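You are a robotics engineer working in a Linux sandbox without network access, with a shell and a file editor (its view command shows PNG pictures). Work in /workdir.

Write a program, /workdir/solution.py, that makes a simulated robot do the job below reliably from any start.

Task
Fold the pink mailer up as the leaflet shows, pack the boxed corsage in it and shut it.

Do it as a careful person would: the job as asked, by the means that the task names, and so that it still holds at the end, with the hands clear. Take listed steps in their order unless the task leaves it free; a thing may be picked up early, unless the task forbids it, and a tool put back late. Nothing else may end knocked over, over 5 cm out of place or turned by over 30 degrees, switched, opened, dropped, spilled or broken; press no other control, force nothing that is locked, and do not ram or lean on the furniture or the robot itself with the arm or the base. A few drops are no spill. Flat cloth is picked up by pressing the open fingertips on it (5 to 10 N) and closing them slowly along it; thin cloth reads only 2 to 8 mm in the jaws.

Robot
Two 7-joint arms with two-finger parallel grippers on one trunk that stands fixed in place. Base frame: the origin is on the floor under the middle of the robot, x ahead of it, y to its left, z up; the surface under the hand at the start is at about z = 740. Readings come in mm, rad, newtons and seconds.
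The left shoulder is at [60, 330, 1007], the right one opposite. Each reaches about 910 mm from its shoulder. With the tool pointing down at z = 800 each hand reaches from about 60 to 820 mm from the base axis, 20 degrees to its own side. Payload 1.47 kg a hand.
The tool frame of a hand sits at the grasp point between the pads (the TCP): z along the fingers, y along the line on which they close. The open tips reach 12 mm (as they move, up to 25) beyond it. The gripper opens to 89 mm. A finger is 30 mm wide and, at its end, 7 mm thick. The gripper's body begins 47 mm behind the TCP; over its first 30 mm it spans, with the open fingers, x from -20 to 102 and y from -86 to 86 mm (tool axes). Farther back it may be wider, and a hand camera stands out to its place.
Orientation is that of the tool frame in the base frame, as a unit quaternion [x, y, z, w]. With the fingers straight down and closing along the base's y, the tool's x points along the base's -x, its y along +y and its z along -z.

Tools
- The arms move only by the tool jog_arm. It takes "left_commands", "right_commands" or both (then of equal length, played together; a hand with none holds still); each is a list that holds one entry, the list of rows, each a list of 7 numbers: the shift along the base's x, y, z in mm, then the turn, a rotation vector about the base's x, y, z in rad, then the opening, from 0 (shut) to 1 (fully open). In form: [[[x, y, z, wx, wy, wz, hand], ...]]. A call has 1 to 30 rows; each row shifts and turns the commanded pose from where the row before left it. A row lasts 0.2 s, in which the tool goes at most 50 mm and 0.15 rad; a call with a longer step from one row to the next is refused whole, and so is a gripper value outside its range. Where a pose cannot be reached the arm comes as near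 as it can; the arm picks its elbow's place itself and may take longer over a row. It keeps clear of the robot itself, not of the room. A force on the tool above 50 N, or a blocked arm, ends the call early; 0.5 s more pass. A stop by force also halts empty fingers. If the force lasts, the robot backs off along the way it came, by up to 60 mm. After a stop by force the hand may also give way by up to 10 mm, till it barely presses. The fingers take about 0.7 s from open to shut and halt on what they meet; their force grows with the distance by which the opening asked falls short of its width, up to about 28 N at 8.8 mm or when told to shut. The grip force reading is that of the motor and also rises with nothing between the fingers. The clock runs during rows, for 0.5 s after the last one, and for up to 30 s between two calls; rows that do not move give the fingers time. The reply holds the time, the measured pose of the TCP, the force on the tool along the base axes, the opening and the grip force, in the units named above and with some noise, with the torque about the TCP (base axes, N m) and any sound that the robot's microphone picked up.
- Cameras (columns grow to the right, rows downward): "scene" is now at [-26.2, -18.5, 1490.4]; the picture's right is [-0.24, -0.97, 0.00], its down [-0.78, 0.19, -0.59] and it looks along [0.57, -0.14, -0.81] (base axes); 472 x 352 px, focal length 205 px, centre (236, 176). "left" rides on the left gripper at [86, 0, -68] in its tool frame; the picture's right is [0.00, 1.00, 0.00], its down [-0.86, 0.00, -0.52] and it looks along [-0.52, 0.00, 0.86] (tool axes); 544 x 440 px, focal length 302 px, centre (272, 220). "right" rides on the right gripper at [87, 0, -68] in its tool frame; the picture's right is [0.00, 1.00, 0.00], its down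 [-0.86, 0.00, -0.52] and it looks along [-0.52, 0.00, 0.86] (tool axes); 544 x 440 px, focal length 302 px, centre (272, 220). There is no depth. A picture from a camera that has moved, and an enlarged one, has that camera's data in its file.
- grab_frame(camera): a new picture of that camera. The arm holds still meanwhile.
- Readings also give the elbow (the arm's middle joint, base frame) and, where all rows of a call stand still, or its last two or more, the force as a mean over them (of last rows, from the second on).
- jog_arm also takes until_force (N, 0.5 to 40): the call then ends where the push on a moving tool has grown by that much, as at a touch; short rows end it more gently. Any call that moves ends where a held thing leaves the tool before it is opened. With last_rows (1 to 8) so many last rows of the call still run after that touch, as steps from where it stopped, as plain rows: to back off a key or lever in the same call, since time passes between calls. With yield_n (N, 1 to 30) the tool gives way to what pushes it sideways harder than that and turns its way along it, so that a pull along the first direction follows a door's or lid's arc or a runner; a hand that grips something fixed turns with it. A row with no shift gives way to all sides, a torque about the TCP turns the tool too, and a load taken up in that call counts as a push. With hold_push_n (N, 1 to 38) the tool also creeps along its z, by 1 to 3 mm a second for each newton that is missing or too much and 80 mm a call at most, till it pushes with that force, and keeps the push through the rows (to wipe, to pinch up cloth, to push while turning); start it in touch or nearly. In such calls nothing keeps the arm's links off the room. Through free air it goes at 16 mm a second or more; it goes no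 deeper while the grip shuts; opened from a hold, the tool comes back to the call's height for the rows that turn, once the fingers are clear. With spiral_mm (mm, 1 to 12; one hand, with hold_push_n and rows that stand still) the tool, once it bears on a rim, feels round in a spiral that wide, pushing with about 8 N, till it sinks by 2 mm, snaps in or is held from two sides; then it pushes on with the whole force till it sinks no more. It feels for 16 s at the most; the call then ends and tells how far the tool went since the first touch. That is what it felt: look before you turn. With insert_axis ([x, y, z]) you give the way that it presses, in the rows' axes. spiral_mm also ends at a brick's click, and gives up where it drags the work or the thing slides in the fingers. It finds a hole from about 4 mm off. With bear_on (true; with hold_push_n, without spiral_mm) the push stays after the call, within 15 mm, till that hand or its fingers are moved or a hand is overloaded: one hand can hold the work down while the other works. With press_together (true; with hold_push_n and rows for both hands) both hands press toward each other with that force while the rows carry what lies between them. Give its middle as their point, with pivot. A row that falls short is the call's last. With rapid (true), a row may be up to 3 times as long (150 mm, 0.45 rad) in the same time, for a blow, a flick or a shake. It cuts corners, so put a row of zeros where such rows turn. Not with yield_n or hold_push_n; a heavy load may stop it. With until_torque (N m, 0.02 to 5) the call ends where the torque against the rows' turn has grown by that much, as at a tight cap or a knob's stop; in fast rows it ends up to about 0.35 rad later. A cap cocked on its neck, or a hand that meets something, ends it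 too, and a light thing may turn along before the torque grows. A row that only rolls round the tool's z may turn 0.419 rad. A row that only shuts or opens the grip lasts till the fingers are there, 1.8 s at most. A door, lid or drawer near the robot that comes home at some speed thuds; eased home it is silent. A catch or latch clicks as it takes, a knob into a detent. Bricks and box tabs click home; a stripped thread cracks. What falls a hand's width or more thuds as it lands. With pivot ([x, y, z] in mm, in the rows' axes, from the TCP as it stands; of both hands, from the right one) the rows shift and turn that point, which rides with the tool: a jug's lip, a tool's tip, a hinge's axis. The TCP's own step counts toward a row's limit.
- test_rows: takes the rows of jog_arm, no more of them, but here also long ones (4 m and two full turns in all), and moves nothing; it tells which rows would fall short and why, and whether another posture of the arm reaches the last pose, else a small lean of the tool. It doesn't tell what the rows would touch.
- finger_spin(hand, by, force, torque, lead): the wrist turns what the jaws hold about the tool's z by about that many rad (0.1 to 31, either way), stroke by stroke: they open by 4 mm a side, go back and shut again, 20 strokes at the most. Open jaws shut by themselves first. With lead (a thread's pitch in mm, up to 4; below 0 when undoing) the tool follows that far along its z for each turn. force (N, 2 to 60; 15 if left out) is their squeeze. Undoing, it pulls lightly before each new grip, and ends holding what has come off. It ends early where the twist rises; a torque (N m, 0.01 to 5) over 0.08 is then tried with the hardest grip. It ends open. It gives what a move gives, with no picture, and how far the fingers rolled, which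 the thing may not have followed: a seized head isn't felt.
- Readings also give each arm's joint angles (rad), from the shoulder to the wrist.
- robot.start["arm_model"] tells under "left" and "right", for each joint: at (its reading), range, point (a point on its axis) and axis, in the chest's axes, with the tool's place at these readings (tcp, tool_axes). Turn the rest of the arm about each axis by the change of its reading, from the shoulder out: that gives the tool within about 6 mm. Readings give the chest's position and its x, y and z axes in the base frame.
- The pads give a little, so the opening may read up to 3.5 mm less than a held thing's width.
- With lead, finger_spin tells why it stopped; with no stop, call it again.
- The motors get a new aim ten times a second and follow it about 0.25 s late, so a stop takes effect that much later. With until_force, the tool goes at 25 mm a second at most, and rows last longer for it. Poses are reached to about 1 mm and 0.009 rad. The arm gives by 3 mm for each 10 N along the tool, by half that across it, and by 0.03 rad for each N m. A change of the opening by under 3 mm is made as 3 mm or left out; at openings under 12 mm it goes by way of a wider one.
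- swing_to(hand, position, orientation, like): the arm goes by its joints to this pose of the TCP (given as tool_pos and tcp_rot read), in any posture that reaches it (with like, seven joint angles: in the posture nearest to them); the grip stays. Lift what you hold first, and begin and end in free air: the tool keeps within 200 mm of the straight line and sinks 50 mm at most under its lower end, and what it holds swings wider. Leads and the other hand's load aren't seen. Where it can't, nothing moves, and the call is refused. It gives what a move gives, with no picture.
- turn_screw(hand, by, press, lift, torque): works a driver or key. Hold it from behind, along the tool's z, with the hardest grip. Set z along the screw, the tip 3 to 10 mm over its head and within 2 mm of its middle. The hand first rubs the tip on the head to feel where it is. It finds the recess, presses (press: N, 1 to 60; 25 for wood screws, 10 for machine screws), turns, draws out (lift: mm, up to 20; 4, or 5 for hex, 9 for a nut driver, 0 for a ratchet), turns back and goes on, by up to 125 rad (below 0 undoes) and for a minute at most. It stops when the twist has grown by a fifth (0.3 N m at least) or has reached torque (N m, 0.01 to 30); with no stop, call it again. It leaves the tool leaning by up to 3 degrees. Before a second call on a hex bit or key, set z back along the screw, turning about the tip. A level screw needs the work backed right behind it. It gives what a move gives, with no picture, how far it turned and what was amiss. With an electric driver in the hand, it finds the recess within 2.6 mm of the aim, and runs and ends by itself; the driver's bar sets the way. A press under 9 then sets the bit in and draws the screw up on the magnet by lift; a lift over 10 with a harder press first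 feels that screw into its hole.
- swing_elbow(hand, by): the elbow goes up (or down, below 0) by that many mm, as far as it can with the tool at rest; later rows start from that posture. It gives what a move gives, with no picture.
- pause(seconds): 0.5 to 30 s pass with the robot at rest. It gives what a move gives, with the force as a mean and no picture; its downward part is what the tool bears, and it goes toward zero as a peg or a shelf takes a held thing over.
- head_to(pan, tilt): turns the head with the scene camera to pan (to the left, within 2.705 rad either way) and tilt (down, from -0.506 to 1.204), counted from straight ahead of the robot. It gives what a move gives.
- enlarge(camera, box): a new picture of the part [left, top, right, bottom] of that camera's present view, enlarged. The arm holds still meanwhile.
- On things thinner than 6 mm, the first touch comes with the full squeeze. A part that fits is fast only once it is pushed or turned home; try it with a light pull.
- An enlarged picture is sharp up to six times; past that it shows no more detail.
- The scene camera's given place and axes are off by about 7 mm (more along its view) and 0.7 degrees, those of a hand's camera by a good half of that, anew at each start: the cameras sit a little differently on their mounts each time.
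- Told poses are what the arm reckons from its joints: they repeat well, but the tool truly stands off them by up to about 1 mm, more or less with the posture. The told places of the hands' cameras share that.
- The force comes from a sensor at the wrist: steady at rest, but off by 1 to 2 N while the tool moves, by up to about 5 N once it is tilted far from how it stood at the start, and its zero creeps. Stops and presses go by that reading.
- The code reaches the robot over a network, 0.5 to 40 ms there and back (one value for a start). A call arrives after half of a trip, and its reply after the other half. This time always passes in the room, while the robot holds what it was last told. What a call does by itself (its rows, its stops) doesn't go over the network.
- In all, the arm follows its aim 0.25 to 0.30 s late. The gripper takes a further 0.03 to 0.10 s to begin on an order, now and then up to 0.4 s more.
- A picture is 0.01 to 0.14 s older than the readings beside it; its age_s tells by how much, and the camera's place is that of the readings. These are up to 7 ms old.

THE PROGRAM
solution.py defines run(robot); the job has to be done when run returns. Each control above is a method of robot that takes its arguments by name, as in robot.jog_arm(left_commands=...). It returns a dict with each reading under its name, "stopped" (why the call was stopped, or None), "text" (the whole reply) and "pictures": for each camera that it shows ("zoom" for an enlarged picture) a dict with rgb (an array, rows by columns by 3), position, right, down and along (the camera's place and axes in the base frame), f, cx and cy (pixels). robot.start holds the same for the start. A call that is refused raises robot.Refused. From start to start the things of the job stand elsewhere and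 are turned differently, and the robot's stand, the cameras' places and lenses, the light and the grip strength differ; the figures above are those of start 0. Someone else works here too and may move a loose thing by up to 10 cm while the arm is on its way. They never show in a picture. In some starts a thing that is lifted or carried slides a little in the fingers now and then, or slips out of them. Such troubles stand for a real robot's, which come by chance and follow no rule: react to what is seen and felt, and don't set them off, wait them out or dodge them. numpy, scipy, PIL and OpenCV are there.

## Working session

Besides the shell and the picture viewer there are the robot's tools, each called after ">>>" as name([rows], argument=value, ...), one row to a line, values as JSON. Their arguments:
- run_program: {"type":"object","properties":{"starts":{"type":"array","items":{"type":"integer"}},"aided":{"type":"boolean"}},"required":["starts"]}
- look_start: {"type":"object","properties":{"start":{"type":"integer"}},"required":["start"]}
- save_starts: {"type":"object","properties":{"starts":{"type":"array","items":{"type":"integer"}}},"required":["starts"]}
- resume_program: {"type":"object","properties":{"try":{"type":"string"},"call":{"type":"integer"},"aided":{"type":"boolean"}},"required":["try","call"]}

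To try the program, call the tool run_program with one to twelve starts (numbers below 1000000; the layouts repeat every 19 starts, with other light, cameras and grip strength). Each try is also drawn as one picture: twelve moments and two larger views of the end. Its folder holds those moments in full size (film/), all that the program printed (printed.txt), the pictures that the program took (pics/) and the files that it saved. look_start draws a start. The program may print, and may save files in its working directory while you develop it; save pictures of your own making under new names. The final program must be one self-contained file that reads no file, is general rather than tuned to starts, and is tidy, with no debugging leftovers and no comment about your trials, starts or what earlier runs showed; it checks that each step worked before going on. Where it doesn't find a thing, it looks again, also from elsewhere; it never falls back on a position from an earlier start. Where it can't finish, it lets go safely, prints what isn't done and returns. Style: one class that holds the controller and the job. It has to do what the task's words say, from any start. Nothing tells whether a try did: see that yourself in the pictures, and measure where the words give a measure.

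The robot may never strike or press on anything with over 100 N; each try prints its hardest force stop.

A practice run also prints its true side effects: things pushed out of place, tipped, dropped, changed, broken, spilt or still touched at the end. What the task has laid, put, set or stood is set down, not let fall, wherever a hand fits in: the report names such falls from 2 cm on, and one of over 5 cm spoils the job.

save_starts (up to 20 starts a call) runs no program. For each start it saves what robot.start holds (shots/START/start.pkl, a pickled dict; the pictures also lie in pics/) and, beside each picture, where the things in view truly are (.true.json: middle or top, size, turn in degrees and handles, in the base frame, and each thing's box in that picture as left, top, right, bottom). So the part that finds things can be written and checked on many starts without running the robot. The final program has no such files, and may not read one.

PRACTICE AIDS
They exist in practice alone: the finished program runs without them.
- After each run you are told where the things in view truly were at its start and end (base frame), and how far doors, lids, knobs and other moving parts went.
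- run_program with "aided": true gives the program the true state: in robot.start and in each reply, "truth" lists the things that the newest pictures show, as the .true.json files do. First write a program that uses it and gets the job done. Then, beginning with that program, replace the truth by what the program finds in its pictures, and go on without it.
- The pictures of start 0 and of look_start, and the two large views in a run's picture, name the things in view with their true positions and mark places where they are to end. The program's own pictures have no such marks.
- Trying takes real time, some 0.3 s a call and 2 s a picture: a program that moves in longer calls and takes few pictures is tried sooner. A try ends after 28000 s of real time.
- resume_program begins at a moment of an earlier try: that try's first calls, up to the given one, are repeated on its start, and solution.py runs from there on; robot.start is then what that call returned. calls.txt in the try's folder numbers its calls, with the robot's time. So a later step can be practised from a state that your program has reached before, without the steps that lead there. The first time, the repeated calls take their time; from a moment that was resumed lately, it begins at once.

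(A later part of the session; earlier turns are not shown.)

```bash
cd /workdir && sed -n 1,440p solution.py
```

```text
"""Folds a card mailer from its flat blank with two arms, packs the boxed corsage in it and shuts it.

Lengths are in millimetres and angles in degrees. The mailer's frame stands on the table under the middle
of the mailer's base: u runs toward the lid, v to the left and z up.
"""
import re

import cv2
import numpy as np
from scipy.linalg import block_diag
from scipy.spatial.distance import cdist
from scipy.spatial.transform import Rotation

LEFT, RIGHT = 1, -1
NAME = {LEFT: 'left', RIGHT: 'right'}
DOWN = np.diag([-1.0, 1.0, -1.0])
FULL = 89.0
TABLE = 740.0
ELBOW_ROOM = {LEFT: 700.0, RIGHT: 325.0}
ELBOW_IN = {LEFT: 390.0, RIGHT: 280.0}

CAMERAS = ['scene', 'left', 'right']
MOUNT_SLACK = np.repeat([[6, 0.7], [3.5, 0.4], [3.5, 0.4]], 3, 1)
VIEW_SLACK = np.repeat([[0.4, 0.027], [0.8, 0.15], [0.8, 0.15]], 3, 1)

CARD = 3.0
HALF_U, HALF_V = 56.5, 93.2
WALL = 59.0
EAR_V = 89.9
LID, WING_V = 109.5, 82.0
CORSAGE = (94.0, 54.0, 34.0)
SQUARE = 85.0


def vec(*x):
    return np.array(x, float)


def rot(axis, degrees):
    return Rotation.from_euler(axis, degrees, degrees=True).as_matrix()


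def cos(degrees):
    return np.cos(np.radians(degrees))


def sin(degrees):
    return np.sin(np.radians(degrees))


def polar(degrees, radius, height=1.5):
    return radius * cos(degrees), height + radius * sin(degrees)


def hand(side, lean=0.0, yaw=0.0, pitch=0.0, swing=0.0):
    """Tool axes in the mailer's frame: fingers down, turned by yaw, then the wrist leant out to
    its own side, pitched toward the robot and swung round the vertical toward the robot."""
    return rot('z', side * swing) @ rot('y', -pitch) @ rot('x', -side * lean) @ rot('z', side * yaw) @ DOWN


def on_lid(angle, along, v=0.0, inward=0.0):
    """A point in the frame of the lid, which stands this many degrees forward of upright."""
    return vec(HALF_U + 0.5, v, WALL + 1.5) + rot('y', -angle) @ vec(-inward, 0, along)


def on_tuck(angle, fold, along, v=0.0, inward=0.0):
    return on_lid(angle, LID, v) + rot('y', -angle - fold) @ vec(-inward, 0, along)


def reach(width):
    """How far the fingertips stand beyond the TCP at this opening."""
    return np.sqrt(55.0 ** 2 - (width / 2 - 9) ** 2) - 30


def grid(span, step):
    """Level shifts on a square grid."""
    return np.mgrid[-span:span + step / 2:step, -span:span + step / 2:step, :1].reshape(3, -1).T


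def sample(image, pixels):
    spots = np.float32(pixels - 0.5).reshape(-1, pixels.shape[-2], 2)
    return cv2.remap(image, spots, None, cv2.INTER_LINEAR).reshape(pixels.shape[:-1] + image.shape[2:])


def arc(u, v, radius, first, last):
    return [(u + radius * cos(angle), v + radius * sin(angle)) for angle in np.linspace(first, last, 5)]


def mirrored(*corners):
    """The corners of a panel that is symmetric about the mailer's middle line, from those of its left half."""
    return [(corners[0][0], -corners[0][1]), *corners, *[(u, -v) for u, v in corners[:0:-1]]]


def mirrored_in_u(*corners):
    """The same for a side panel, from the corners of its back half."""
    return [(u, v) for v, u in mirrored(*[corner[::-1] for corner in corners])]


def cut_pattern():
    """Each panel's parent and its corners in the flat blank; the first two are the ends of its crease."""
    ear = [(113.7, EAR_V), (59.8, EAR_V), (60.8, 143), (97.8, 143), (112.3, 118)]
    wing = [(118.5, WING_V), (218.5, WING_V), (201.5, 132.5), (165, 132.5), (141, 118), (126, 104), (119.5, 90)]
    panels = {'base': (None, mirrored((-HALF_U, HALF_V), (HALF_U, HALF_V))),
              'front wall': ('base', mirrored((-HALF_U, EAR_V), (-115.5, EAR_V), (-115.5, 11), (-106, 4.5))),
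              'back wall': ('base', mirrored((HALF_U, EAR_V), (115.5, EAR_V))),
              'lid': ('back wall', mirrored((115.5, WING_V), (225, WING_V))),
              'tuck flap': ('lid', mirrored((225, 78), *arc(258, 58, 20, 90, 0)))}
    for side, name in NAME.items():
        half = {'front ear': ('front wall', [(-u, v) for u, v in ear]),
                'back ear': ('back wall', ear),
                'outer wall': ('base', mirrored_in_u((58, HALF_V), (58, 152.4))),
                'wall top': (name + ' outer wall', mirrored_in_u((54.5, 152.4), (54.5, 159.1))),
                'inner wall': (name + ' wall top', mirrored_in_u((54.5, 159.1), (51, 216.5))),
                'lid wing': ('lid', wing)}
        panels.update({f'{name} {part}': (parent, [(u, side * v) for u, v in corners]) for part, (parent, corners) in half.items()})
    return panels


def outline_points(panels, spacing=5.0):
    """Points along every panel's border: panel number, place and outward direction. Where the card is cut they lie on both
    of its faces, at a crease in its middle. Also gives a map of the blank with the panels' numbers, two cells to the millimetre."""
    numbers, found = np.full((1200, 1200), 255, np.uint8), []
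    for number, (_, corners) in enumerate(panels.values()):
        corners = np.array(corners)
        cv2.fillPoly(numbers, [np.int32(corners[:, ::-1] * 2 + 600)], number)
        turn = np.sign(cv2.contourArea(np.float32(corners), True))
        for start, end in zip(corners, np.roll(corners, -1, 0)):
            length = np.linalg.norm(end - start)
            count, (du, dv) = max(1, int(length / spacing)), (end - start) / length
            found += [(number, *start + (end - start) * (k + 0.5) / count, 0, turn * dv, -turn * du, 0) for k in range(count)]
    found = np.array(found)
    cut = numbers[tuple(np.int32((found[:, 1:3] + 1.2 * found[:, 4:6]) * 2 + 600).T)] == 255
    face = np.eye(7)[3] * CARD / 2
    found = np.vstack([found[~cut], found[cut] + face, found[cut] - face])
    return found[:, 0].astype(int), found[:, 1:4], found[:, 4:], numbers


PANELS = cut_pattern()
HINGES = list(PANELS)[1:]
PANEL_OF, BORDER, OUTWARD, PANEL_MAP = outline_points(PANELS)

ROSE = np.array([(0, 0, 20)] + [(12 * cos(angle), 12 * sin(angle), 15) for angle in range(0, 360, 60)])
LEAVES = np.array([(end * a, end * b, 6) for a, b in ((33.5, 15.5), (5.5, 17), (-23, 16)) for end in (1, -1)])
BESIDE_ROSE = np.array([(end * a, b, z) for a, b, z in ((29, 0, 14), (39, 17, 4), (39, -17, 4)) for end in (1, -1)])
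PAD_RIM = np.array([(a, side * 24, 4, 0, side, 0) for a in range(-40, 41, 10) for side in (1, -1)]
                   + [(end * 44, b, 4, end, 0, 0) for b in (-20, -13, 13, 20) for end in (1, -1)])


class MailerJob:
    def __init__(self, robot):
        self.robot = robot
        self.reading = robot.start
        self.aim, self.width, self.strain, self.holds = {}, {}, {}, {}
        for side in NAME:
            self.aim[side] = self.measured(side)
            self.width[side] = float(self.reading[NAME[side] + '_opening'])
        self.origin, self.axes = vec(420, 80, TABLE), np.eye(3)
        self.fold = dict.fromkeys(HINGES, 0.0)
        self.clicks = self.overloads = 0
        self.holder = LEFT
        self.scene = None
        self.mounts, self.knowledge = np.zeros((3, 6)), np.diag(MOUNT_SLACK.ravel() ** -2.0)

    # ------------------------------------------------------------------ motion

    def call(self, tool, **arguments):
        reply = getattr(self.robot, tool)(**arguments)
        self.clicks += reply['text'].count('click')
        if 'left_tool_pos' in reply:
            self.reading = reply
        return reply

    def measured(self, side):
        name = NAME[side]
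        return vec(*self.reading[name + '_tool_pos']), Rotation.from_quat(self.reading[name + '_tcp_rot']).as_matrix()

    def force(self, side):
        return self.axes.T @ vec(*self.reading[NAME[side] + '_contact_force'])

    @property
    def heading(self):
        return np.degrees(np.arctan2(self.axes[1, 0], self.axes[0, 0]))

    def world(self, point):
        return self.origin + np.asarray(point, float) @ self.axes.T

    def local(self, point):
        return (np.asarray(point, float) - self.origin) @ self.axes

    def tip(self, side):
        position, axes = self.measured(side)
        return self.local(position + axes[:, 2] * reach(self.reading[NAME[side] + '_opening']))

    def at(self, point, axes, width=0.0, toward=None):
        """The way point that puts the middle between the fingertips on a point of the mailer's frame,
        or, with toward, the inner edge of the fingertip that lies in that direction."""
        offset = vec(0, 0, reach(width))
        if toward is not None:
            offset[1] = width / 2 * np.sign(axes[:, 1] @ toward)
        return self.world(point - axes @ offset), self.axes @ axes, width

    @staticmethod
    def divide(start, way, step, turn):
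        """Way points so close together that each is one row."""
        (position, axes), points = start, []
        for goal, goal_axes, width in way:
            spin = Rotation.from_matrix(goal_axes @ axes.T).as_rotvec()
            count = max(1, int(np.ceil(max(np.linalg.norm(goal - position) / step, np.linalg.norm(spin) / turn))))
            points += [(position + (goal - position) * part, Rotation.from_rotvec(spin * part).as_matrix() @ axes, width)
                       for part in np.arange(1, count + 1) / count]
            position, axes = goal, goal_axes
        return points

    def rows(self, side, points):
        rows = []
        for position, axes, width in points:
            spin = Rotation.from_matrix(axes @ self.aim[side][1].T).as_rotvec()
            rows.append([*map(float, position - self.aim[side][0]), *map(float, spin), float(np.clip(width / FULL, 0, 1))])
            self.aim[side], self.width[side] = (position, axes), width
        return rows

    def move(self, ways, step=45.0, turn=0.145, **options):
        """Plays lists of way points (position, axes, opening), one list for each hand that moves.
        Gives the reason if the hands were stopped by what they met."""
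        while True:
            ways = {side: self.divide(self.aim[side], way, step, turn) for side, way in ways.items()}
            count = max(map(len, ways.values()))
            ways = {side: way + way[-1:] * (count - len(way)) for side, way in ways.items()}
            commands = {NAME[side] + '_commands': [self.rows(side, way[:30])] for side, way in ways.items()}
            stopped, done = self.call('jog_arm', **commands, **options)['stopped'], 30
            for side in ways:
                if stopped or options or np.linalg.norm(self.measured(side)[0] - self.aim[side][0]) > 8 + np.linalg.norm(self.force(side)):
                    self.settle(side)
            if stopped:
                where = re.search(r'row (\d+) \((\w+) hand', stopped)
                if 'limit' in stopped:
                    self.renew_holds()
                if not where or where[2] in map(NAME.get, ways) and 'left the tool' not in stopped:
                    return stopped
                done = int(where[1])
            if done >= count:
                return None
            ways = {side: way[done:] for side, way in ways.items()}

    def go(self, side, *way, **options):
        return self.move({side: list(way)}, **options)

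    def here(self, side, shift=(0, 0, 0), width=None):
        position, axes = self.aim[side]
        return position + self.axes @ vec(*shift), axes, self.width[side] if width is None else width

    def settle(self, side):
        self.aim[side] = self.measured(side)

    def wait(self, seconds):
        self.call('pause', seconds=seconds)

    # ------------------------------------------------------------------ arm postures

    def chain(self, side, joints):
        """Tool position, tool axes, joint places and joint axes for many postures at once."""
        model = self.robot.start['arm_model'][NAME[side]]
        points = np.array(model['point']) + self.robot.start['chest position']
        turn, shift = np.broadcast_to(np.eye(3), (len(joints), 3, 3)), np.zeros((len(joints), 3))
        places, axes = [], []
        for point, axis, angle in zip(points, np.array(model['axis']), (joints - model['at']).T):
            places.append(turn @ point + shift)
            axes.append(turn @ axis)
            turn = turn @ Rotation.from_rotvec(np.outer(angle, axis)).as_matrix()
            shift = places[-1] - turn @ point
        tool = turn @ (np.array(model['tcp']) + self.robot.start['chest position']) + shift
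        return tool, turn @ np.array(model['tool_axes']).T, np.stack(places, 1), np.stack(axes, 1)

    def approach(self, side, joints, position, axes, elbow_y=None):
        """One least-motion step of many postures toward a tool pose; also gives the error and the joint places."""
        tool, tool_axes, places, joint_axes = self.chain(side, joints)
        jacobian = np.concatenate([np.cross(joint_axes, tool[:, None] - places) / 1000, joint_axes], 2)
        error = np.hstack([(position - tool) / 1000, Rotation.from_matrix(axes @ tool_axes.transpose(0, 2, 1)).as_rotvec()])
        if elbow_y is not None:
            lever = np.cross(joint_axes, places[:, 3:4] - places)[:, :, 1:2] / 1000
            lever[:, 3:] = 0
            jacobian = np.concatenate([jacobian, lever], 2)
            error = np.hstack([error, (elbow_y - places[:, 3, 1])[:, None] / 1000])
        square = jacobian.transpose(0, 2, 1) @ jacobian + 1e-4 * np.eye(error.shape[1])
        step = (jacobian @ np.linalg.solve(square, error[:, :, None]))[:, :, 0]
        step /= np.maximum(1, np.abs(step).max(1, keepdims=True) / 0.6)
        return joints + step, np.linalg.norm(error, axis=1), places

    def cramp(self, side, joints, places):
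        """How near postures are to a joint's end, the other arm or the room beside the shoulder; 1 is too near."""
        limits = np.array(self.robot.start['arm_model'][NAME[side]]['range'])
        room = np.degrees(np.minimum(joints - limits[:, 0], limits[:, 1] - joints))
        room[:, 3] = np.minimum(room[:, 3] + 8, np.degrees(joints[:, 3]) - 20)
        outside = side * places[:, 3:5, 1].T - np.array([[ELBOW_ROOM[side]], [ELBOW_ROOM[side] + 25]])
        return np.maximum.reduce([(30 - room.min(1)) / 20, (outside.max(0) + 50) / 50, (ELBOW_IN[side] - side * places[:, 3, 1]) / 200])

    def strain_of(self, side, joints, start, way):
        """The worst cramp or haste of the joints that each posture leads to along a way."""
        worst = np.zeros(len(joints))
        for position, axes, _ in self.divide(start, way, 45.0, 0.145):
            before = joints
            for _ in range(2):
                joints, _, places = self.approach(side, joints, position, axes)
            worst = np.maximum.reduce([worst, self.cramp(side, joints, places), np.abs(joints - before).max(1) / 0.36])
        return worst

    def postures(self, side, position, axes):
        """Postures all round the elbow's circle that put the tool in this pose."""
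        seeds = np.radians([[q1, q2, q3, 130, q5, q6, 0] for q1, q2, q3 in ((35, -5, 0), (-30, 20, 60), (90, 20, -60), (90, -30, -90))
                            for q5, q6 in ((-30, 55), (80, 50), (-90, 50), (-90, -50))])
        elbows = side * np.arange(100, min(ELBOW_ROOM[side], 600), 27)
        joints = np.tile(seeds, (len(elbows), 1))
        for _ in range(30):
            joints, error, _ = self.approach(side, joints, position, axes, np.repeat(elbows, len(seeds)))
        joints = (joints[error < 0.003] + np.pi) % (2 * np.pi) - np.pi
        return joints[np.unique(joints.round(1), axis=0, return_index=True)[1]]

    def enter(self, side, way):
        """Goes to the first point of a way through free air, in a posture that can follow the rest."""
        now = vec(*self.reading[NAME[side] + '_joint angles'])
        staying = self.strain_of(side, now[None], self.aim[side], way)[0]
        joints = self.postures(side, *way[0][:2]) if staying > 0.75 else []
        if len(joints):
            strain = self.strain_of(side, joints, way[0][:2], way)
            detour = np.zeros(len(joints))
            room = max(ELBOW_ROOM[side], *side * self.chain(side, now[None])[2][0, 3:5, 1])
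            for part in np.linspace(0.1, 0.9, 9):
                tool, _, places, _ = self.chain(side, now + (joints - now) * part)
                astray = tool - (1 - part) * self.aim[side][0] - part * way[0][0]
                detour = np.maximum.reduce([detour, (np.linalg.norm(astray, axis=1) - 50) / 100, (-astray[:, 2] - 15) / 30,
                                            (side * places[:, 3:5, 1].T - room).max(0) / 20])
            cost = np.maximum(strain, 0.5) + 0.02 * np.abs(joints - now).sum(1) + 0.3 * (joints[:, 5] < 0) + detour
            for best in np.argsort(cost)[:min(4, sum(cost < staying))]:
                try:
                    self.call('swing_to', hand=NAME[side], position=way[0][0].tolist(), like=joints[best].tolist(),
                              orientation=Rotation.from_matrix(way[0][1]).as_quat().tolist())
                except self.robot.Refused:
                    continue
                self.settle(side)
                break
        self.go(side, way[0])

    # ------------------------------------------------------------------ cameras

    def view(self, picture, camera, blur=0.9):
        """A picture with its pinkness and the slope of that."""
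        rgb = np.float32(picture['rgb'])
        red = cv2.GaussianBlur(rgb[..., 0] - rgb[..., 1], (0, 0), blur)
        red /= max(np.percentile(red, 99), 25)
        slope = np.dstack([cv2.Sobel(red, -1, 1, 0), cv2.Sobel(red, -1, 0, 1)]) / 8 * 2.5 * np.hypot(blur, 0.9)
        return dict(picture, rgb=rgb, camera=camera, red=red, slope=slope, nudge=np.zeros(6),
                    axes=np.array([picture['right'], picture['down'], picture['along']], float).T)

    def picture(self, name):
        return self.view(self.call('grab_frame', camera=name)['pictures'][name], CAMERAS.index(name))

    def zoom(self, point, half):
        """An enlarged picture from the head, so many pixels to either side of a point of the base frame."""
        half, size = vec(half, 0.75 * half), vec(*self.scene['red'].shape[::-1])
        middle = np.clip(self.project(self.scene, point)[0], half, size - half)
        box = np.int32([middle - half, middle + half]).ravel().tolist()
        return self.view(self.call('enlarge', camera='scene', box=box)['pictures']['zoom'], 0)

    def camera(self, view, change=0.0):
        mount = self.mounts[view['camera']] + view['nudge'] + change
        return view['position'] + view['axes'] @ mount[:3], view['axes'] @ Rotation.from_rotvec(mount[3:], degrees=True).as_matrix()

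    def project(self, view, points, change=0.0):
        """Pixels of points of the base frame, and the pixels to a millimetre there."""
        eye, axes = self.camera(view, change)
        seen = (points - eye) @ axes
        scale = view['f'] / np.maximum(seen[..., 2], 20)
        return seen[..., :2] * scale[..., None] + (view['cx'], view['cy']), scale

    def rays(self, view, pixels):
        flat = (pixels - (view['cx'], view['cy'])) / view['f']
        return np.concatenate([flat, np.ones_like(flat[..., :1])], -1) @ self.camera(view)[1].T

    # ------------------------------------------------------------------ seeing the mailer

    @property
    def shape(self):
        """The mailer as numbers: x, y, heading, roll, pitch, rise and the angles of its creases."""
        return vec(*self.origin[:2], self.heading, 0, 0, 0, *self.fold.values())

    def adopt(self, shape):
        self.origin, self.axes = vec(*shape[:2], TABLE), rot('z', shape[2])
        self.fold = dict(zip(HINGES, shape[6:]))

    def frames(self, shape):
        """Turn and shift that take each panel from the flat blank to its place."""
        frames = {'base': (rot('ZXY', shape[2:5]), vec(*shape[:2], TABLE + CARD / 2 + shape[5]))}
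        for name, angle in zip(HINGES, shape[6:]):
            (turn, shift), crease = frames[PANELS[name][0]], vec(*PANELS[name][1][0], 0)
            outward = OUTWARD[np.argmax(PANEL_OF == len(frames))]
            bent = turn @ cv2.Rodrigues(np.radians(angle) * vec(-outward[1], outward[0], 0))[0]
            frames[name] = bent, shift + (turn - bent) @ crease
        return map(np.array, zip(*frames.values()))

    def border(self, shape):
        turns, shifts = self.frames(shape)
        return np.einsum('nij,nj->ni', turns[PANEL_OF], BORDER) + shifts[PANEL_OF]

    def edges(self, view, shape):
        """The border as this camera sees it: pixels, normals that point away from the pink, scale, and how well each point shows."""
        (turns, shifts), eye, points = self.frames(shape), self.camera(view)[0], self.border(shape)
        eyes = np.einsum('pji,pj->pi', turns, eye - shifts)
        toward = eyes[PANEL_OF] - BORDER
        toward /= np.linalg.norm(toward, axis=1, keepdims=True)
        face = np.sign(BORDER[:, 2])
        flutes = (face != 0) & (np.sum(toward * OUTWARD, 1) > 0.35)
        outward, up = np.einsum('nij,nj->ni', turns[PANEL_OF], OUTWARD), turns[PANEL_OF, :, 2]
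        pixels, scale = self.project(view, points)
        tangent = self.project(view, points + np.cross(up, outward))[0] - pixels
        length = np.linalg.norm(tangent, axis=1)
        normals = tangent[:, ::-1] * (1, -1) / length[:, None]
        away = self.project(view, points + np.where(flutes[:, None], -face[:, None] * up, outward))[0] - pixels
        normals *= np.sign(np.sum(normals * away, 1))[:, None]
        pixels = pixels + normals * (scale * CARD / 2 * (face == 0))[:, None]

        def depths(gap):
            rays = np.einsum('pji,nj->pni', turns, self.rays(view, pixels + normals * (gap * scale)[:, None]))
            depth = -eyes[:, None, 2] / np.where(rays[..., 2] == 0, 1e-9, rays[..., 2])
            cells = np.int32(np.clip((eyes[:, None, :2] + rays[..., :2] * depth[..., None]) * 2 + 600, 0, 1199))
            hit = (PANEL_MAP[cells[..., 0], cells[..., 1]] == np.arange(len(turns))[:, None]) & (depth > 0)
            return np.where(hit, depth, np.inf)

        depth, within, beyond = view['f'] / scale, depths(-2.5), depths(3.5).min(0)
        own, within = within[PANEL_OF, np.arange(len(depth))], within.min(0)
        shows = np.isfinite(within) & (within > np.where(np.isinf(own), depth, own) - 1)
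        shows &= np.where(flutes, beyond > depth - 12, np.isinf(beyond) & (face * toward[:, 2] >= 0))
        shows &= np.all((pixels > 6) & (pixels < np.array(view['red'].shape[::-1]) - 6), 1) & (depth > 30)
        crowded = (cdist(pixels[shows], pixels[flutes]) < 4 * scale[flutes]) & (depth[shows, None] > depth[flutes] + 15)
        shows[shows] = ~crowded.any(1)
        return pixels, normals, scale, shows * np.minimum(length / scale, 1)

    def fall(self, view, pixels, normals):
        """How steeply the pink ends at these pixels, going outward; about 1 at a clear edge."""
        return -np.sum(sample(view['slope'], pixels) * normals, -1)
```

```bash
cd /workdir && sed -n 441,880p solution.py
```

```text
    def support(self, views, shape):
        """How many border points are seen to be edges, less those that lie in plain pink; and how many should show."""
        counts = np.zeros(2)
        for view in views:
            pixels, normals, scale, shows = self.edges(view, shape)
            steps = normals * scale[:, None]
            seen = np.clip(3 * self.fall(view, pixels + steps * vec(-1, 0, 1)[:, None, None], normals).max(0) - 0.4, 0, 1)
            plain = (1 - seen) * (sample(view['red'], pixels + steps * vec(0, 1.5, 3)[:, None, None]).min(0) > 0.4)
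            counts += (seen - 0.7 * plain) @ shows, shows.sum()
        return counts

    def agreement(self, views, shape):
        seen, due = self.support(views, shape)
        return seen / max(due, 100)

    def misses(self, view, shape, span):
        """Looks across the border for the end of the pink: which points find it, their normals, how far off it is and how sure."""
        pixels, normals, scale, shows = self.edges(view, shape)
        offsets = np.linspace(-span, span, 33)[:, None] * np.maximum(scale, 0.8) / scale
        fall = self.fall(view, pixels + normals * (offsets * scale)[..., None], normals)
        best = np.argmax(fall * np.hanning(49)[8:-8, None], 0), np.arange(len(scale))
        near = (np.abs(offsets - offsets[best]) * scale < 1.6) * np.maximum(fall - 0.6 * fall[best], 0)
        found = (shows > 0) & (fall[best] > 0.17)
        weights = shows * np.clip(2.5 * fall[best], 0, 1) ** 2 / (0.6 + view['f'] / scale / 400) ** 2
        return found, (normals / scale[:, None])[found], (offsets * near).sum(0)[found] / near.sum(0)[found], weights[found]

    def fit(self, views, shape, slack, spans, learn=False):
        """Draws the shape onto the edges that the views show; slack is how far each of its numbers may be off.
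        The cameras' mounts and each view's own small error are fitted with it; with learn, the mounts are kept."""
        free, mounts = np.flatnonzero(slack), self.mounts
        stiff = block_diag(np.diag(slack[free] ** -2.0), self.knowledge, *[np.diag(VIEW_SLACK[view['camera']] ** -2.0) for view in views])
        change, first, prior = np.zeros(len(stiff)), len(free), shape
        for view in views:
            view['nudge'] = np.zeros(6)
        for span in spans:
            points = np.array([self.border(shape + step) for step in (0, *0.1 * np.eye(len(shape))[free])])
            rows, misses, weights = [], [], []
            for number, view in enumerate(views):
                found, normals, miss, weight = self.misses(view, shape, span)
                pixels = [*self.project(view, points[:, found])[0],
                          *[self.project(view, points[0, found], step)[0] for step in 0.1 * np.eye(6)]]
                slopes = np.sum((pixels[1:] - pixels[0]) * normals, 2).T * 10
                cameras = np.eye(3 + len(views))[[view['camera'], 3 + number]].sum(0)
                rows.append(np.hstack([slopes[:, :first], np.kron(cameras, slopes[:, first:])]))
                misses.append(miss)
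                weights.append(weight)
            rows, misses, weights, step = np.vstack(rows), np.concatenate(misses), np.concatenate(weights), 0 * change
            for width in span * vec(1, 0.6, 0.4, 0.3):
                pull = rows.T * weights / (1 + ((misses - rows @ step) / width) ** 2) ** 2
                step = np.linalg.solve(pull @ rows + stiff, pull @ misses - stiff @ change)
            change += step
            shape, self.mounts = prior + change[:first] @ np.eye(len(shape))[free], mounts + change[first:first + 18].reshape(3, 6)
            for view, nudge in zip(views, change[first + 18:].reshape(-1, 6)):
                view['nudge'] = nudge
        if learn:
            self.knowledge = np.linalg.inv(np.linalg.inv(pull @ rows + stiff)[first:first + 18, first:first + 18])
        else:
            for view in views:
                view['nudge'] += (self.mounts - mounts)[view['camera']]
            self.mounts = mounts
        return shape

    def scan(self, views, shape, hinge):
        """The shape with the angle of one crease that best fits the views."""
        angles = np.arange(-45 if hinge == 'lid' else 0, 100, 1.5 if hinge in ('lid', 'back wall') else 2.5)
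        trials = np.tile(shape, (len(angles), 1))
        trials[:, 6 + HINGES.index(hinge)] = angles
        return max(trials, key=lambda trial: self.support(views, trial)[0])

    def slack(self, shape, hinges):
        """How far each number of the shape may have changed; flat creases and those of finished walls stay as they are."""
        fold = dict(zip(HINGES, shape[6:]), base=0)
        loose = [name in hinges or (fold[name] or fold[PANELS[name][0]]) and fold[name] != 90 for name in HINGES]
        return np.concatenate([(5, 5, 2), vec(0.7, 0.4, 0.7) * self.walled, 4 * np.array(loose, bool)])

    @property
    def walled(self):
        return any(self.fold[name + ' wall top'] == 90 for name in NAME.values())

    def follow(self, views, shape, hinges):
        for hinge in hinges:
            shape = self.scan(views, shape, hinge)
        return self.fit(views, shape, self.slack(shape, hinges), (9, 6, 4, 2.5, 2))

    def search(self, view, shape, span, swing, step):
        """The place and heading near those of the shape at which the border best fits the view."""
        coarse = self.view(view, view['camera'], 0.5 * step * self.project(view, vec(*shape[:2], TABLE))[1])
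        shows, shifts, best = np.flatnonzero(self.edges(view, shape)[3] > 0.2)[::3], grid(span, step), (-np.inf, shape)
        for turn in np.arange(-swing, swing + 0.1, step / 3):
            turned = shape + np.eye(len(shape))[2] * turn
            pixels = self.project(view, self.border(turned)[shows] + shifts[:, None])[0]
            score = np.clip(self.fall(coarse, pixels, self.edges(view, turned)[1][shows]), -0.6, 0.6).sum(1)
            if score.max() > best[0]:
                turned[:2] += shifts[score.argmax(), :2]
                best = score.max(), turned
        return best[1]

    def look(self, side, *hinges):
        """Finds the mailer anew with the head's and one hand's camera; hinges are the creases that may stand at any angle."""
        for half in (66, 85, 110):
            views = [self.zoom(self.world((30, 0, 50)), half), self.picture(NAME[side])]
            shape = self.follow(views, self.shape, hinges)
            if self.agreement(views, shape) < 0.5:
                found = self.search(views[0], self.shape, 2 * half - 6, 36, 9)
                shape = max(shape, self.follow(views, found, hinges), key=lambda shape: self.agreement(views, shape))
            if self.agreement(views, shape) > 0.25:
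                return self.adopt(self.fit(views, shape, self.slack(shape, hinges), (4, 2.5, 2), learn=not self.walled))
            self.go(side, self.here(side, (0, side * 25, 25)))
        raise RuntimeError('the mailer is not to be seen')

    def table_edge(self):
        """The x at which the table's top begins above its dark rim."""
        view = self.zoom(self.origin - (100, 0, 0), 100)
        x, y = np.meshgrid(np.arange(100, self.origin[0] - 40), self.origin[1] + np.arange(-330, 331, 10))
        light = sample(np.log(view['rgb'][..., 1:].sum(2) + 20), self.project(view, np.dstack([x, y, 0 * x + TABLE]))[0])
        rise = np.tanh(light[:, 6:] - light[:, :-6]).mean(0)
        return x[0, rise.argmax() + 3] if rise.max() > 0.15 else self.origin[0] - HALF_U - WALL

    # ------------------------------------------------------------------ seeing the corsage

    def tints(self, view, places, blur):
        """Redness, greenness and brightness, whatever the light, blurred by so many millimetres at these places."""
        blur = max(blur * np.median(self.project(view, places)[1]), 0.7)
        red, green, blue = np.log(cv2.split(cv2.GaussianBlur(view['rgb'], (0, 0), blur) + 5))
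        tints = np.dstack([red - green, 2 * green - red - blue])
        return np.dstack([tints - np.clip(np.median(tints, (0, 1)), -0.15, 0.15), red]) / 0.15

    def corsage_fits(self, view, places, angles, blur):
        """How well the red rose, the green leaves and the rim of the dark pad fit at each angle and place; 4 at best."""
        image, fits = self.tints(view, places, blur), []
        rims = [PAD_RIM[:, :3] + out * (1.2 * blur + 1.5) * PAD_RIM[:, 3:] for out in (1, -1)]
        for angle in angles:
            rose, leaves, beside, outside, inside = [sample(image, self.project(view, places[:, None] + part @ rot('z', angle).T)[0])
                                                     for part in (ROSE, LEAVES, BESIDE_ROSE, *rims)]
            fits.append([np.tanh(rose[..., 0] - np.median(beside[..., 0], 1)[:, None]).mean(1),
                         np.tanh(leaves[..., 1]).mean(1) - np.tanh(beside[..., 1]).mean(1).clip(0),
                         np.tanh(outside - inside)[..., 2].mean(1)])
        return np.sum(fits, 1) + np.min(fits, 1)

    def spot_corsage(self, view, place, span, angle=-110, swing=90):
        """The middle of the corsage's foot and its angle, if the view shows it within span of a place and at its height."""
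        far = span > 100
        places, angles = place + grid(span, 5 if far else 2.5), np.arange(angle - swing, angle + swing, 10 if far else 5)
        red = sample(self.tints(view, places, 3), self.project(view, places[:, None] + ROSE[0])[0])[:, 0, 0]
        places = places[(red >= min(0.5, red.max())) | (not far)]
        for blur, step, turn in ((3 if far else 1.8, 1.5, 3), (1.5, 0.5, 1), (1.2, 0.5, 1)):
            fits = self.corsage_fits(view, places, angles, blur)
            row, column = np.unravel_index(fits.argmax(), fits.shape)
            place, angle = places[column], angles[row]
            places, angles = place + grid(4 * step, step), angle + turn * np.arange(-4, 5)
        return (place, angle) if fits.max() > (2.0 if far else 1.6) else None

    def find_corsage(self, side):
        """Looks for the corsage in the mailer, if the hand is over that, and on the table beside it."""
        view, beside = self.picture(NAME[side]), self.origin + (100, side * 150, 0)
        packed = self.over_mailer(side) and self.spot_corsage(view, self.world((0, 0, CARD)), 35)
        return packed or self.spot_corsage(view, beside, 380) or self.spot_corsage(self.zoom(beside, 100), beside, 380)

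    # ------------------------------------------------------------------ holding

    def hold(self, side, u, v, push=20.0, lean=35.0, yaw=0.0, pull=0.0):
        """Bears on the card with the shut fingers while the other hand works."""
        axes = hand(side, lean, yaw)

        def over(height, out=0.0):
            return self.at(vec(u, side * (v + out), CARD + 7 * sin(lean) + height), axes)

        self.enter(side, [over(130, 50), over(60, 5), over(1), over(68), over(143, 90)])
        self.look(side)
        self.go(side, over(60, 5), over(12), over(1))
        self.bear(side, push, vec(-0.12 * push - pull, side * 0.04 * push, 0), pull=pull)

    def bear(self, side, push, shift, sink=0.0, pull=0.0):
        """Presses down and stays so, pulling toward the robot with so many newtons.
        The shift makes up for the way in which the arm gives sideways."""
        press = dict(hold_push_n=push, bear_on=True, insert_axis=[0, 0, -1])
        touch, idle, overloads = self.here(side), self.force(side), self.overloads
        load = [self.here(side, shift * across - vec(0, 0, sink * min(1, 2 * down) + (1 + 0.22 * push) * down))
                for across, down in ((0, 0.15), (0.15, 0.35), (0.4, 0.6), (0.7, 0.85), (0.9, 1), (1, 1))]
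        self.go(side, *load, step=4)
        self.go(side, *[self.here(side)] * 5, **press)
        ease = (self.force(side) - idle - (pull, 0, 0)) * vec(0.55, 0.55, 0)
        if np.linalg.norm(ease) > (1 if pull else 2):
            self.go(side, *[self.here(side, ease * part) for part in (0.5, 1, 1)], **press)
        else:
            ease *= 0
        self.holds[side], self.strain[side] = (touch, push, shift, sink, pull), shift + ease - vec(0, 0, 0.38 * push)
        self.holder = side
        if self.overloads > overloads:
            self.renew_hold(side)

    def renew_hold(self, side):
        touch, *press = self.holds.pop(side)
        self.settle(side)
        self.go(side, touch, touch, step=5)
        self.bear(side, *press)

    def renew_holds(self):
        """An overload of either hand ends every push that was left on."""
        self.overloads += 1
        if self.overloads > 20:
            raise RuntimeError('the hands are overloaded again and again')
        for side in list(self.holds):
            self.renew_hold(side)

    def ease(self, side, rise=12.0):
        """Takes the push off a hand that bears down."""
        position, axes = self.measured(side)
        self.holds.pop(side, None)
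        self.aim[side] = position + self.axes @ self.strain.pop(side, vec(0, 0, 0)), axes
        self.go(side, *[(point, axes, self.width[side]) for point in
                        ((position + self.aim[side][0]) / 2, position, position + vec(0, 0, rise))])
        self.settle(side)

    def let_up(self, side):
        self.ease(side)
        self.go(side, self.here(side, (0, 0, 55)), self.here(side, (0, side * 90, 130)))

    def drag(self, x, y):
        """Slides the blank to a place and squares it, held lightly by the ends of its back ears between the two hands."""
        def beside(side, gap, height, part=0.0):
            turn = rot('z', self.heading * (1 - part))
            spot = self.origin + (goal - self.origin) * part + turn @ vec(80, side * (158 + gap), floor[side] + height + reach(0))
            return spot, turn @ hand(side, yaw=90), 0.0

        def slide(side, gap):
            count = int(max(abs(self.heading) / 3, np.linalg.norm(goal - self.origin) / 11)) + 1
            return [beside(side, gap, 1.4, part) for part in (*np.linspace(0, 1, count + 1), 1)]

        goal, floor = vec(x, y, self.origin[2]), dict.fromkeys(NAME, 0.0)
        for side in NAME:
            self.enter(side, [beside(side, 8, 170), *slide(side, 0), beside(side, 8, 170, 1)])
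        self.look(RIGHT)
        for _ in range(5):
            self.move({side: [beside(side, 7, 170), beside(side, 7, 30)] for side in NAME})
            before = self.origin
            self.look(RIGHT)
            if np.linalg.norm(self.origin - before) > 6:
                self.move({side: [self.here(side, (0, 0, 140))] for side in NAME})
                continue
            self.move({side: [beside(side, 7, 4)] for side in NAME})
            idle = {side: self.force(side) for side in NAME}
            for side in NAME:
                self.go(side, beside(side, 7, -4), step=1, until_force=2)
                floor[side] = np.clip(self.tip(side)[2], -2, 2)
            self.move({side: [beside(side, 7, 2.5), beside(side, 2, 1.4)] for side in NAME}, step=3)
            for gap in (-2, -3, -4):
                self.move({side: [beside(side, gap, 1.4)] * 2 for side in NAME}, step=2)
                if sum(side * (self.force(side) - idle[side])[1] for side in NAME) > 3:
                    break
            self.move({side: slide(side, gap) for side in NAME})
            self.origin, self.axes = goal, np.eye(3)
            self.move({side: [self.here(side, (0, side * 8, up)) for up in (1, 8, 170)] for side in NAME})
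            self.look(RIGHT)
            if np.linalg.norm(goal - self.origin) < 8 and abs(self.heading) < 3:
                return
        raise RuntimeError('the blank could not be laid straight')

    # ------------------------------------------------------------------ front wall, back wall and ears

    def flick(self, side, hinge, edge, outward, yaw, lead, path, then, width=FULL):
        """Raises a flap that lies flat: a pad presses on its edge, takes it up by friction and then tilts in under it.
        The path gives the edge's way as shifts from where it lies; then is the way that the hand takes next."""
        outward = vec(*outward, 0)
        radius = path[-1] @ path[-1] / (-2 * path[-1] @ outward)

        def pad(out, shift=(0, 0, 0)):
            tilt = 1.05 * CARD / width + np.interp(shift[2], (6, 36), (0, 0.16)) * (out < 0)
            axes = Rotation.from_rotvec(tilt * np.cross([0, 0, 1], outward)).as_matrix() @ hand(side, yaw=yaw)
            return self.at(vec(*edge, 0) + outward * out + shift, axes, width, outward)

        def raised():
            self.look(side, hinge)
            return radius * sin(min(self.fold[hinge], 90)) > 13

        self.enter(side, [pad(7, (0, 0, 130)), pad(7), pad(-lead, path[-1]), pad(15, path[-1] * vec(0, 0, 1)), *then])
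        for more in (0, 1.5, -1.5, 3, 0, 4.5, -1.5, 1, 3, -2.5, 6, 0):
            if raised():
                return
            self.go(side, pad(7, (0, 0, 12)), pad(7, (0, 0, 4)))
            self.go(side, pad(7, (0, 0, -4)), step=1, until_force=2)
            floor = vec(0, 0, self.measured(side)[0][2] - pad(7)[0][2])
            dip = vec(0, 0, -0.8 - 0.3 * lead * max(outward[0], 0))
            way = [pad(-(lead + more) * part, floor + dip * part) for part in (-0.2, 0, 0.2, 0.4, 0.6, 0.75, 0.9, 1, 1)]
            lift = [dip + vec(0, 0, 1.5), 0.5 * path[0], path[0], 0.7 * path[0] + 0.3 * path[1], 0.35 * path[0] + 0.65 * path[1]]
            way += [pad(-lead - more, floor + shift) for shift in (*lift, *path[1:])]
            self.go(side, *way, step=9)
            self.go(side, pad(15, path[-1]), pad(15, path[-1] * vec(0, 0, 1)))
        if not raised():
            raise RuntimeError(f'the {hinge} could not be raised')

    def fold_until(self, side, hinge, least, fold, leave, dwell, *others):
        """Takes a flap beyond its place, holds it there till the crease sets and looks whether it stays."""
        for _ in range(3):
            self.go(side, *fold())
            self.wait(dwell)
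            self.go(side, *leave())
            self.look(side, *others, hinge)
            if self.fold[hinge] >= least:
                return
        raise RuntimeError(f'the {hinge} does not stay folded')

    def front_wall(self, side):
        front = vec(-1, 0, 0)

        def pad(angle, radius):
            axes = hand(side, yaw=90, pitch=np.interp(angle, (40, 90), (15, 3)), lean=np.interp(angle, (70, 120), (0, 24)))
            point = vec(-HALF_U - radius * cos(angle) - 1.5 * sin(angle), side * np.interp(angle, (30, 90), (35, 55)),
                        1.5 + radius * sin(angle) - 1.5 * cos(angle) + 15 * abs(axes[2, 0]))
            return self.at(point, axes, FULL, front)

        def fold():
            return [pad(25, 82), pad(4, 68)] + [pad(angle, np.interp(angle, (5, 45), (54, 46))) for angle in range(5, 146, 10)]

        def leave():
            return [*fold()[-2:7:-1], pad(70, 130)]

        path = [vec(58 * (1 - cos(angle)) - ease, 0, 58 * sin(angle)) for angle, ease in ((6, 0), (18, 0), (32, 1), (46, 2), (58, 3))]
        away = self.at(vec(-20, side * 130, 140), hand(side, yaw=95), FULL)
        self.flick(side, 'front wall', (-HALF_U - WALL, side * 35), front[:2], 90, 12.0, path, [*fold(), *leave(), away])
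        self.fold_until(side, 'front wall', 70, fold, leave, 7)
        self.go(side, away)

    def back_wall(self, side):
        """Lifts the lid by a wing, and the back wall with it, as far as the holding hand leaves room."""
        def pad(angle, radius):
            axes = hand(side, yaw=95, pitch=np.interp(angle, (30, 70), (-10, 0)))
            return self.at(vec(HALF_U + radius * cos(angle), side * 108, radius * sin(angle)), axes, FULL, vec(1, 0, 0))

        def fold():
            return [pad(25, 172), pad(2, 168)] + [pad(angle, np.interp(angle, (2, 20, 60), (156, 147, 136)))
                                                  for angle in (2, 5, 10, *range(20, 61, 10), 72)]

        def leave():
            return [pad(55, 138), pad(40, 150), pad(30, 195), pad(52, 215)]

        path = [vec(-156 * (1 - cos(angle)) - min(angle, 15) / 7, 0, 156 * sin(angle)) for angle in (2, 7, 15, 24, 33, 42)]
        self.flick(side, 'back wall', (211.0, side * 107.3), (0.97, side * 0.242), 104, 7.0, path, fold() + leave())
        self.fold_until(side, 'back wall', 26, fold, leave, 2)

    def back_over(self, side):
        def pad(angle, out=0.0, up=0.0):
            inward = max(angle, 90)
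            point = vec(HALF_U + 221 * cos(angle) - 20 * cos(inward) + out, side * np.interp(angle, (30, 90), (45, 10)),
                        221 * sin(angle) - 20 * sin(inward) + up)
            return self.at(point, hand(side, np.interp(angle, (30, 100), (14, 0)), 90), FULL, vec(1, 0, 0))

        def fold():
            first = np.clip(self.fold['back wall'] - 5, 22, 70)
            return [pad(first, 12, 60), pad(first, 10)] + [pad(angle) for angle in range(30, 151, 10) if angle > first]

        def leave():
            return [pad(angle) for angle in range(140, 69, -10)] + [pad(70, 0, 65)]

        away = self.at(vec(0, side * 200, 240), hand(side, yaw=90))
        self.enter(side, [pad(27, 5, 90), *fold(), *leave(), away])
        self.look(side, 'back wall')
        self.fold_until(side, 'back wall', 70, fold, leave, 7)
        self.go(side, away)

    def tow(self, side, x, y):
        """Slides the blank to another place by its front wall."""
        def astride(z, width):
            lean = 90 - self.fold['front wall']
            return self.at(vec(-HALF_U - z * sin(lean), side * 45, z), hand(side, yaw=90, pitch=lean), width)

        shift = vec(x, y, self.origin[2]) - self.origin
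        position, axes, _ = astride(35, 0)
        self.go(-side, self.here(-side, (0, max(shift[1], 0), 0)))
        self.enter(side, [astride(140, 40), astride(35, 40), (position + shift, axes, 0), (position + shift + vec(0, 0, 105), axes, 40)])
        self.look(side)
        for _ in range(3):
            if np.linalg.norm(self.origin[:2] - (x, y)) < 15:
                return
            self.go(side, astride(85, 40), astride(35, 40), *[astride(35, 0)] * 4)
            self.carry(side, x, y)
            self.go(side, *[self.here(side, width=40)] * 2, astride(140, 40))
            self.look(side)
        raise RuntimeError('the blank could not be moved')

    def ears(self, side):
        """Sweeps both ears of one side round with the shut fingers."""
        def tip(end, angle, radius=None, gap=0.0, rise=0.0):
            axes = hand(side, lean=50, swing=12 if end > 0 else -14 + 4 * side)
            corners = np.array([[x, y, 0] for x in (-15, 15) for y in (-7, 7)]) @ axes.T
            along, push = vec(-end * sin(angle), side * cos(angle), 0), vec(-end * cos(angle), -side * sin(angle), 0)
            point = vec(end * 58.0, side * EAR_V, 16 + rise) + along * (radius or 39 - 10 * sin(2 * angle))
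            return self.at(point - push * (1.5 + gap + max(corners @ push)), axes)

        def fold(end):
            return [tip(end, 0, 85, 20, 35), tip(end, 0, 36, 20)] + [tip(end, angle) for angle in (*range(0, 157, 15), 162, 162, 162)]

        def leave(end):
            return [tip(end, angle) for angle in (140, 120, 100, 80, 60)] + [tip(end, 20, 100, 0, 35), entry()]

        def entry():
            return self.at(vec(0, side * 190, 105), hand(side, lean=42))

        self.enter(side, [entry(), *fold(-1), *leave(-1), *fold(1), *leave(1)])
        self.look(side)
        for end, name in ((-1, 'front'), (1, 'back')):
            self.fold_until(side, f'{NAME[side]} {name} ear', 72, lambda: fold(end), lambda: leave(end), 6.5)

    def jaws(self, side, z, width, out=0.0):
        """The hand over the middle of a side wall."""
        return self.at(vec(0, side * (EAR_V + out), z), hand(side), width)

    def straddle(self, side):
        """Holds the blank down with a finger on either side of two folded ears."""
        self.enter(side, [self.jaws(side, 150, 56, 70), self.jaws(side, 80, 56, 5),
                          self.jaws(side, 6, 56, 5), self.jaws(side, 130, 30, 70)])
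        self.look(side)
        self.go(side, self.jaws(side, 80, 56, 5), self.jaws(side, 16, 56, 5), self.jaws(side, 6, 56, 5))
        self.bear(side, 25, vec(-2, side * 5, 0))

    def pinch_ears(self, side):
        self.ease(side)
        self.go(side, self.jaws(side, 22, 56, 4), self.jaws(side, 22, 20, 2), *[self.jaws(side, 22, 0)] * 2)

    def free_ears(self, side):
        self.ease(side)
        self.go(side, *[self.here(side, width=30)] * 2, self.jaws(side, 85, 30), self.jaws(side, 130, 30, 70))

    # ------------------------------------------------------------------ side walls

    def finger(self, side, x, z, lean, width, which):
        """Puts the outer (1) or inner (-1) fingertip x outside a side wall's crease and z above the table."""
        return self.at(vec(-8, side * (HALF_V + x), z + 2), hand(side, lean, pitch=12), width, vec(0, side * which, 0))

    def side_up(self, side):
        """Raises a side wall and creases it."""
        def fold():
            way = [self.finger(side, *polar(angle, radius), 10, 45, 1) for angle, radius in
                   ((14, 140), (2, 134), (2, 123), (3, 116), (8, 112), (18, 108), (31, 104), (45, 100), (60, 98), (75, 96), (90, 94))]
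            return way + [self.finger(side, *polar(angle, 38, 60.7), 12, 45, 1) for angle in (110, 130, 145)]

        def leave():
            return [*fold()[-2:7:-1], self.finger(side, 90, 115, 12, 45, 1), self.finger(side, 115, 125, 12, 0, -1)]

        path = [vec(0, -side * 60 * (1 - cos(angle)), 60 * sin(angle)) for angle in (6, 18, 34, 50, 66)]
```

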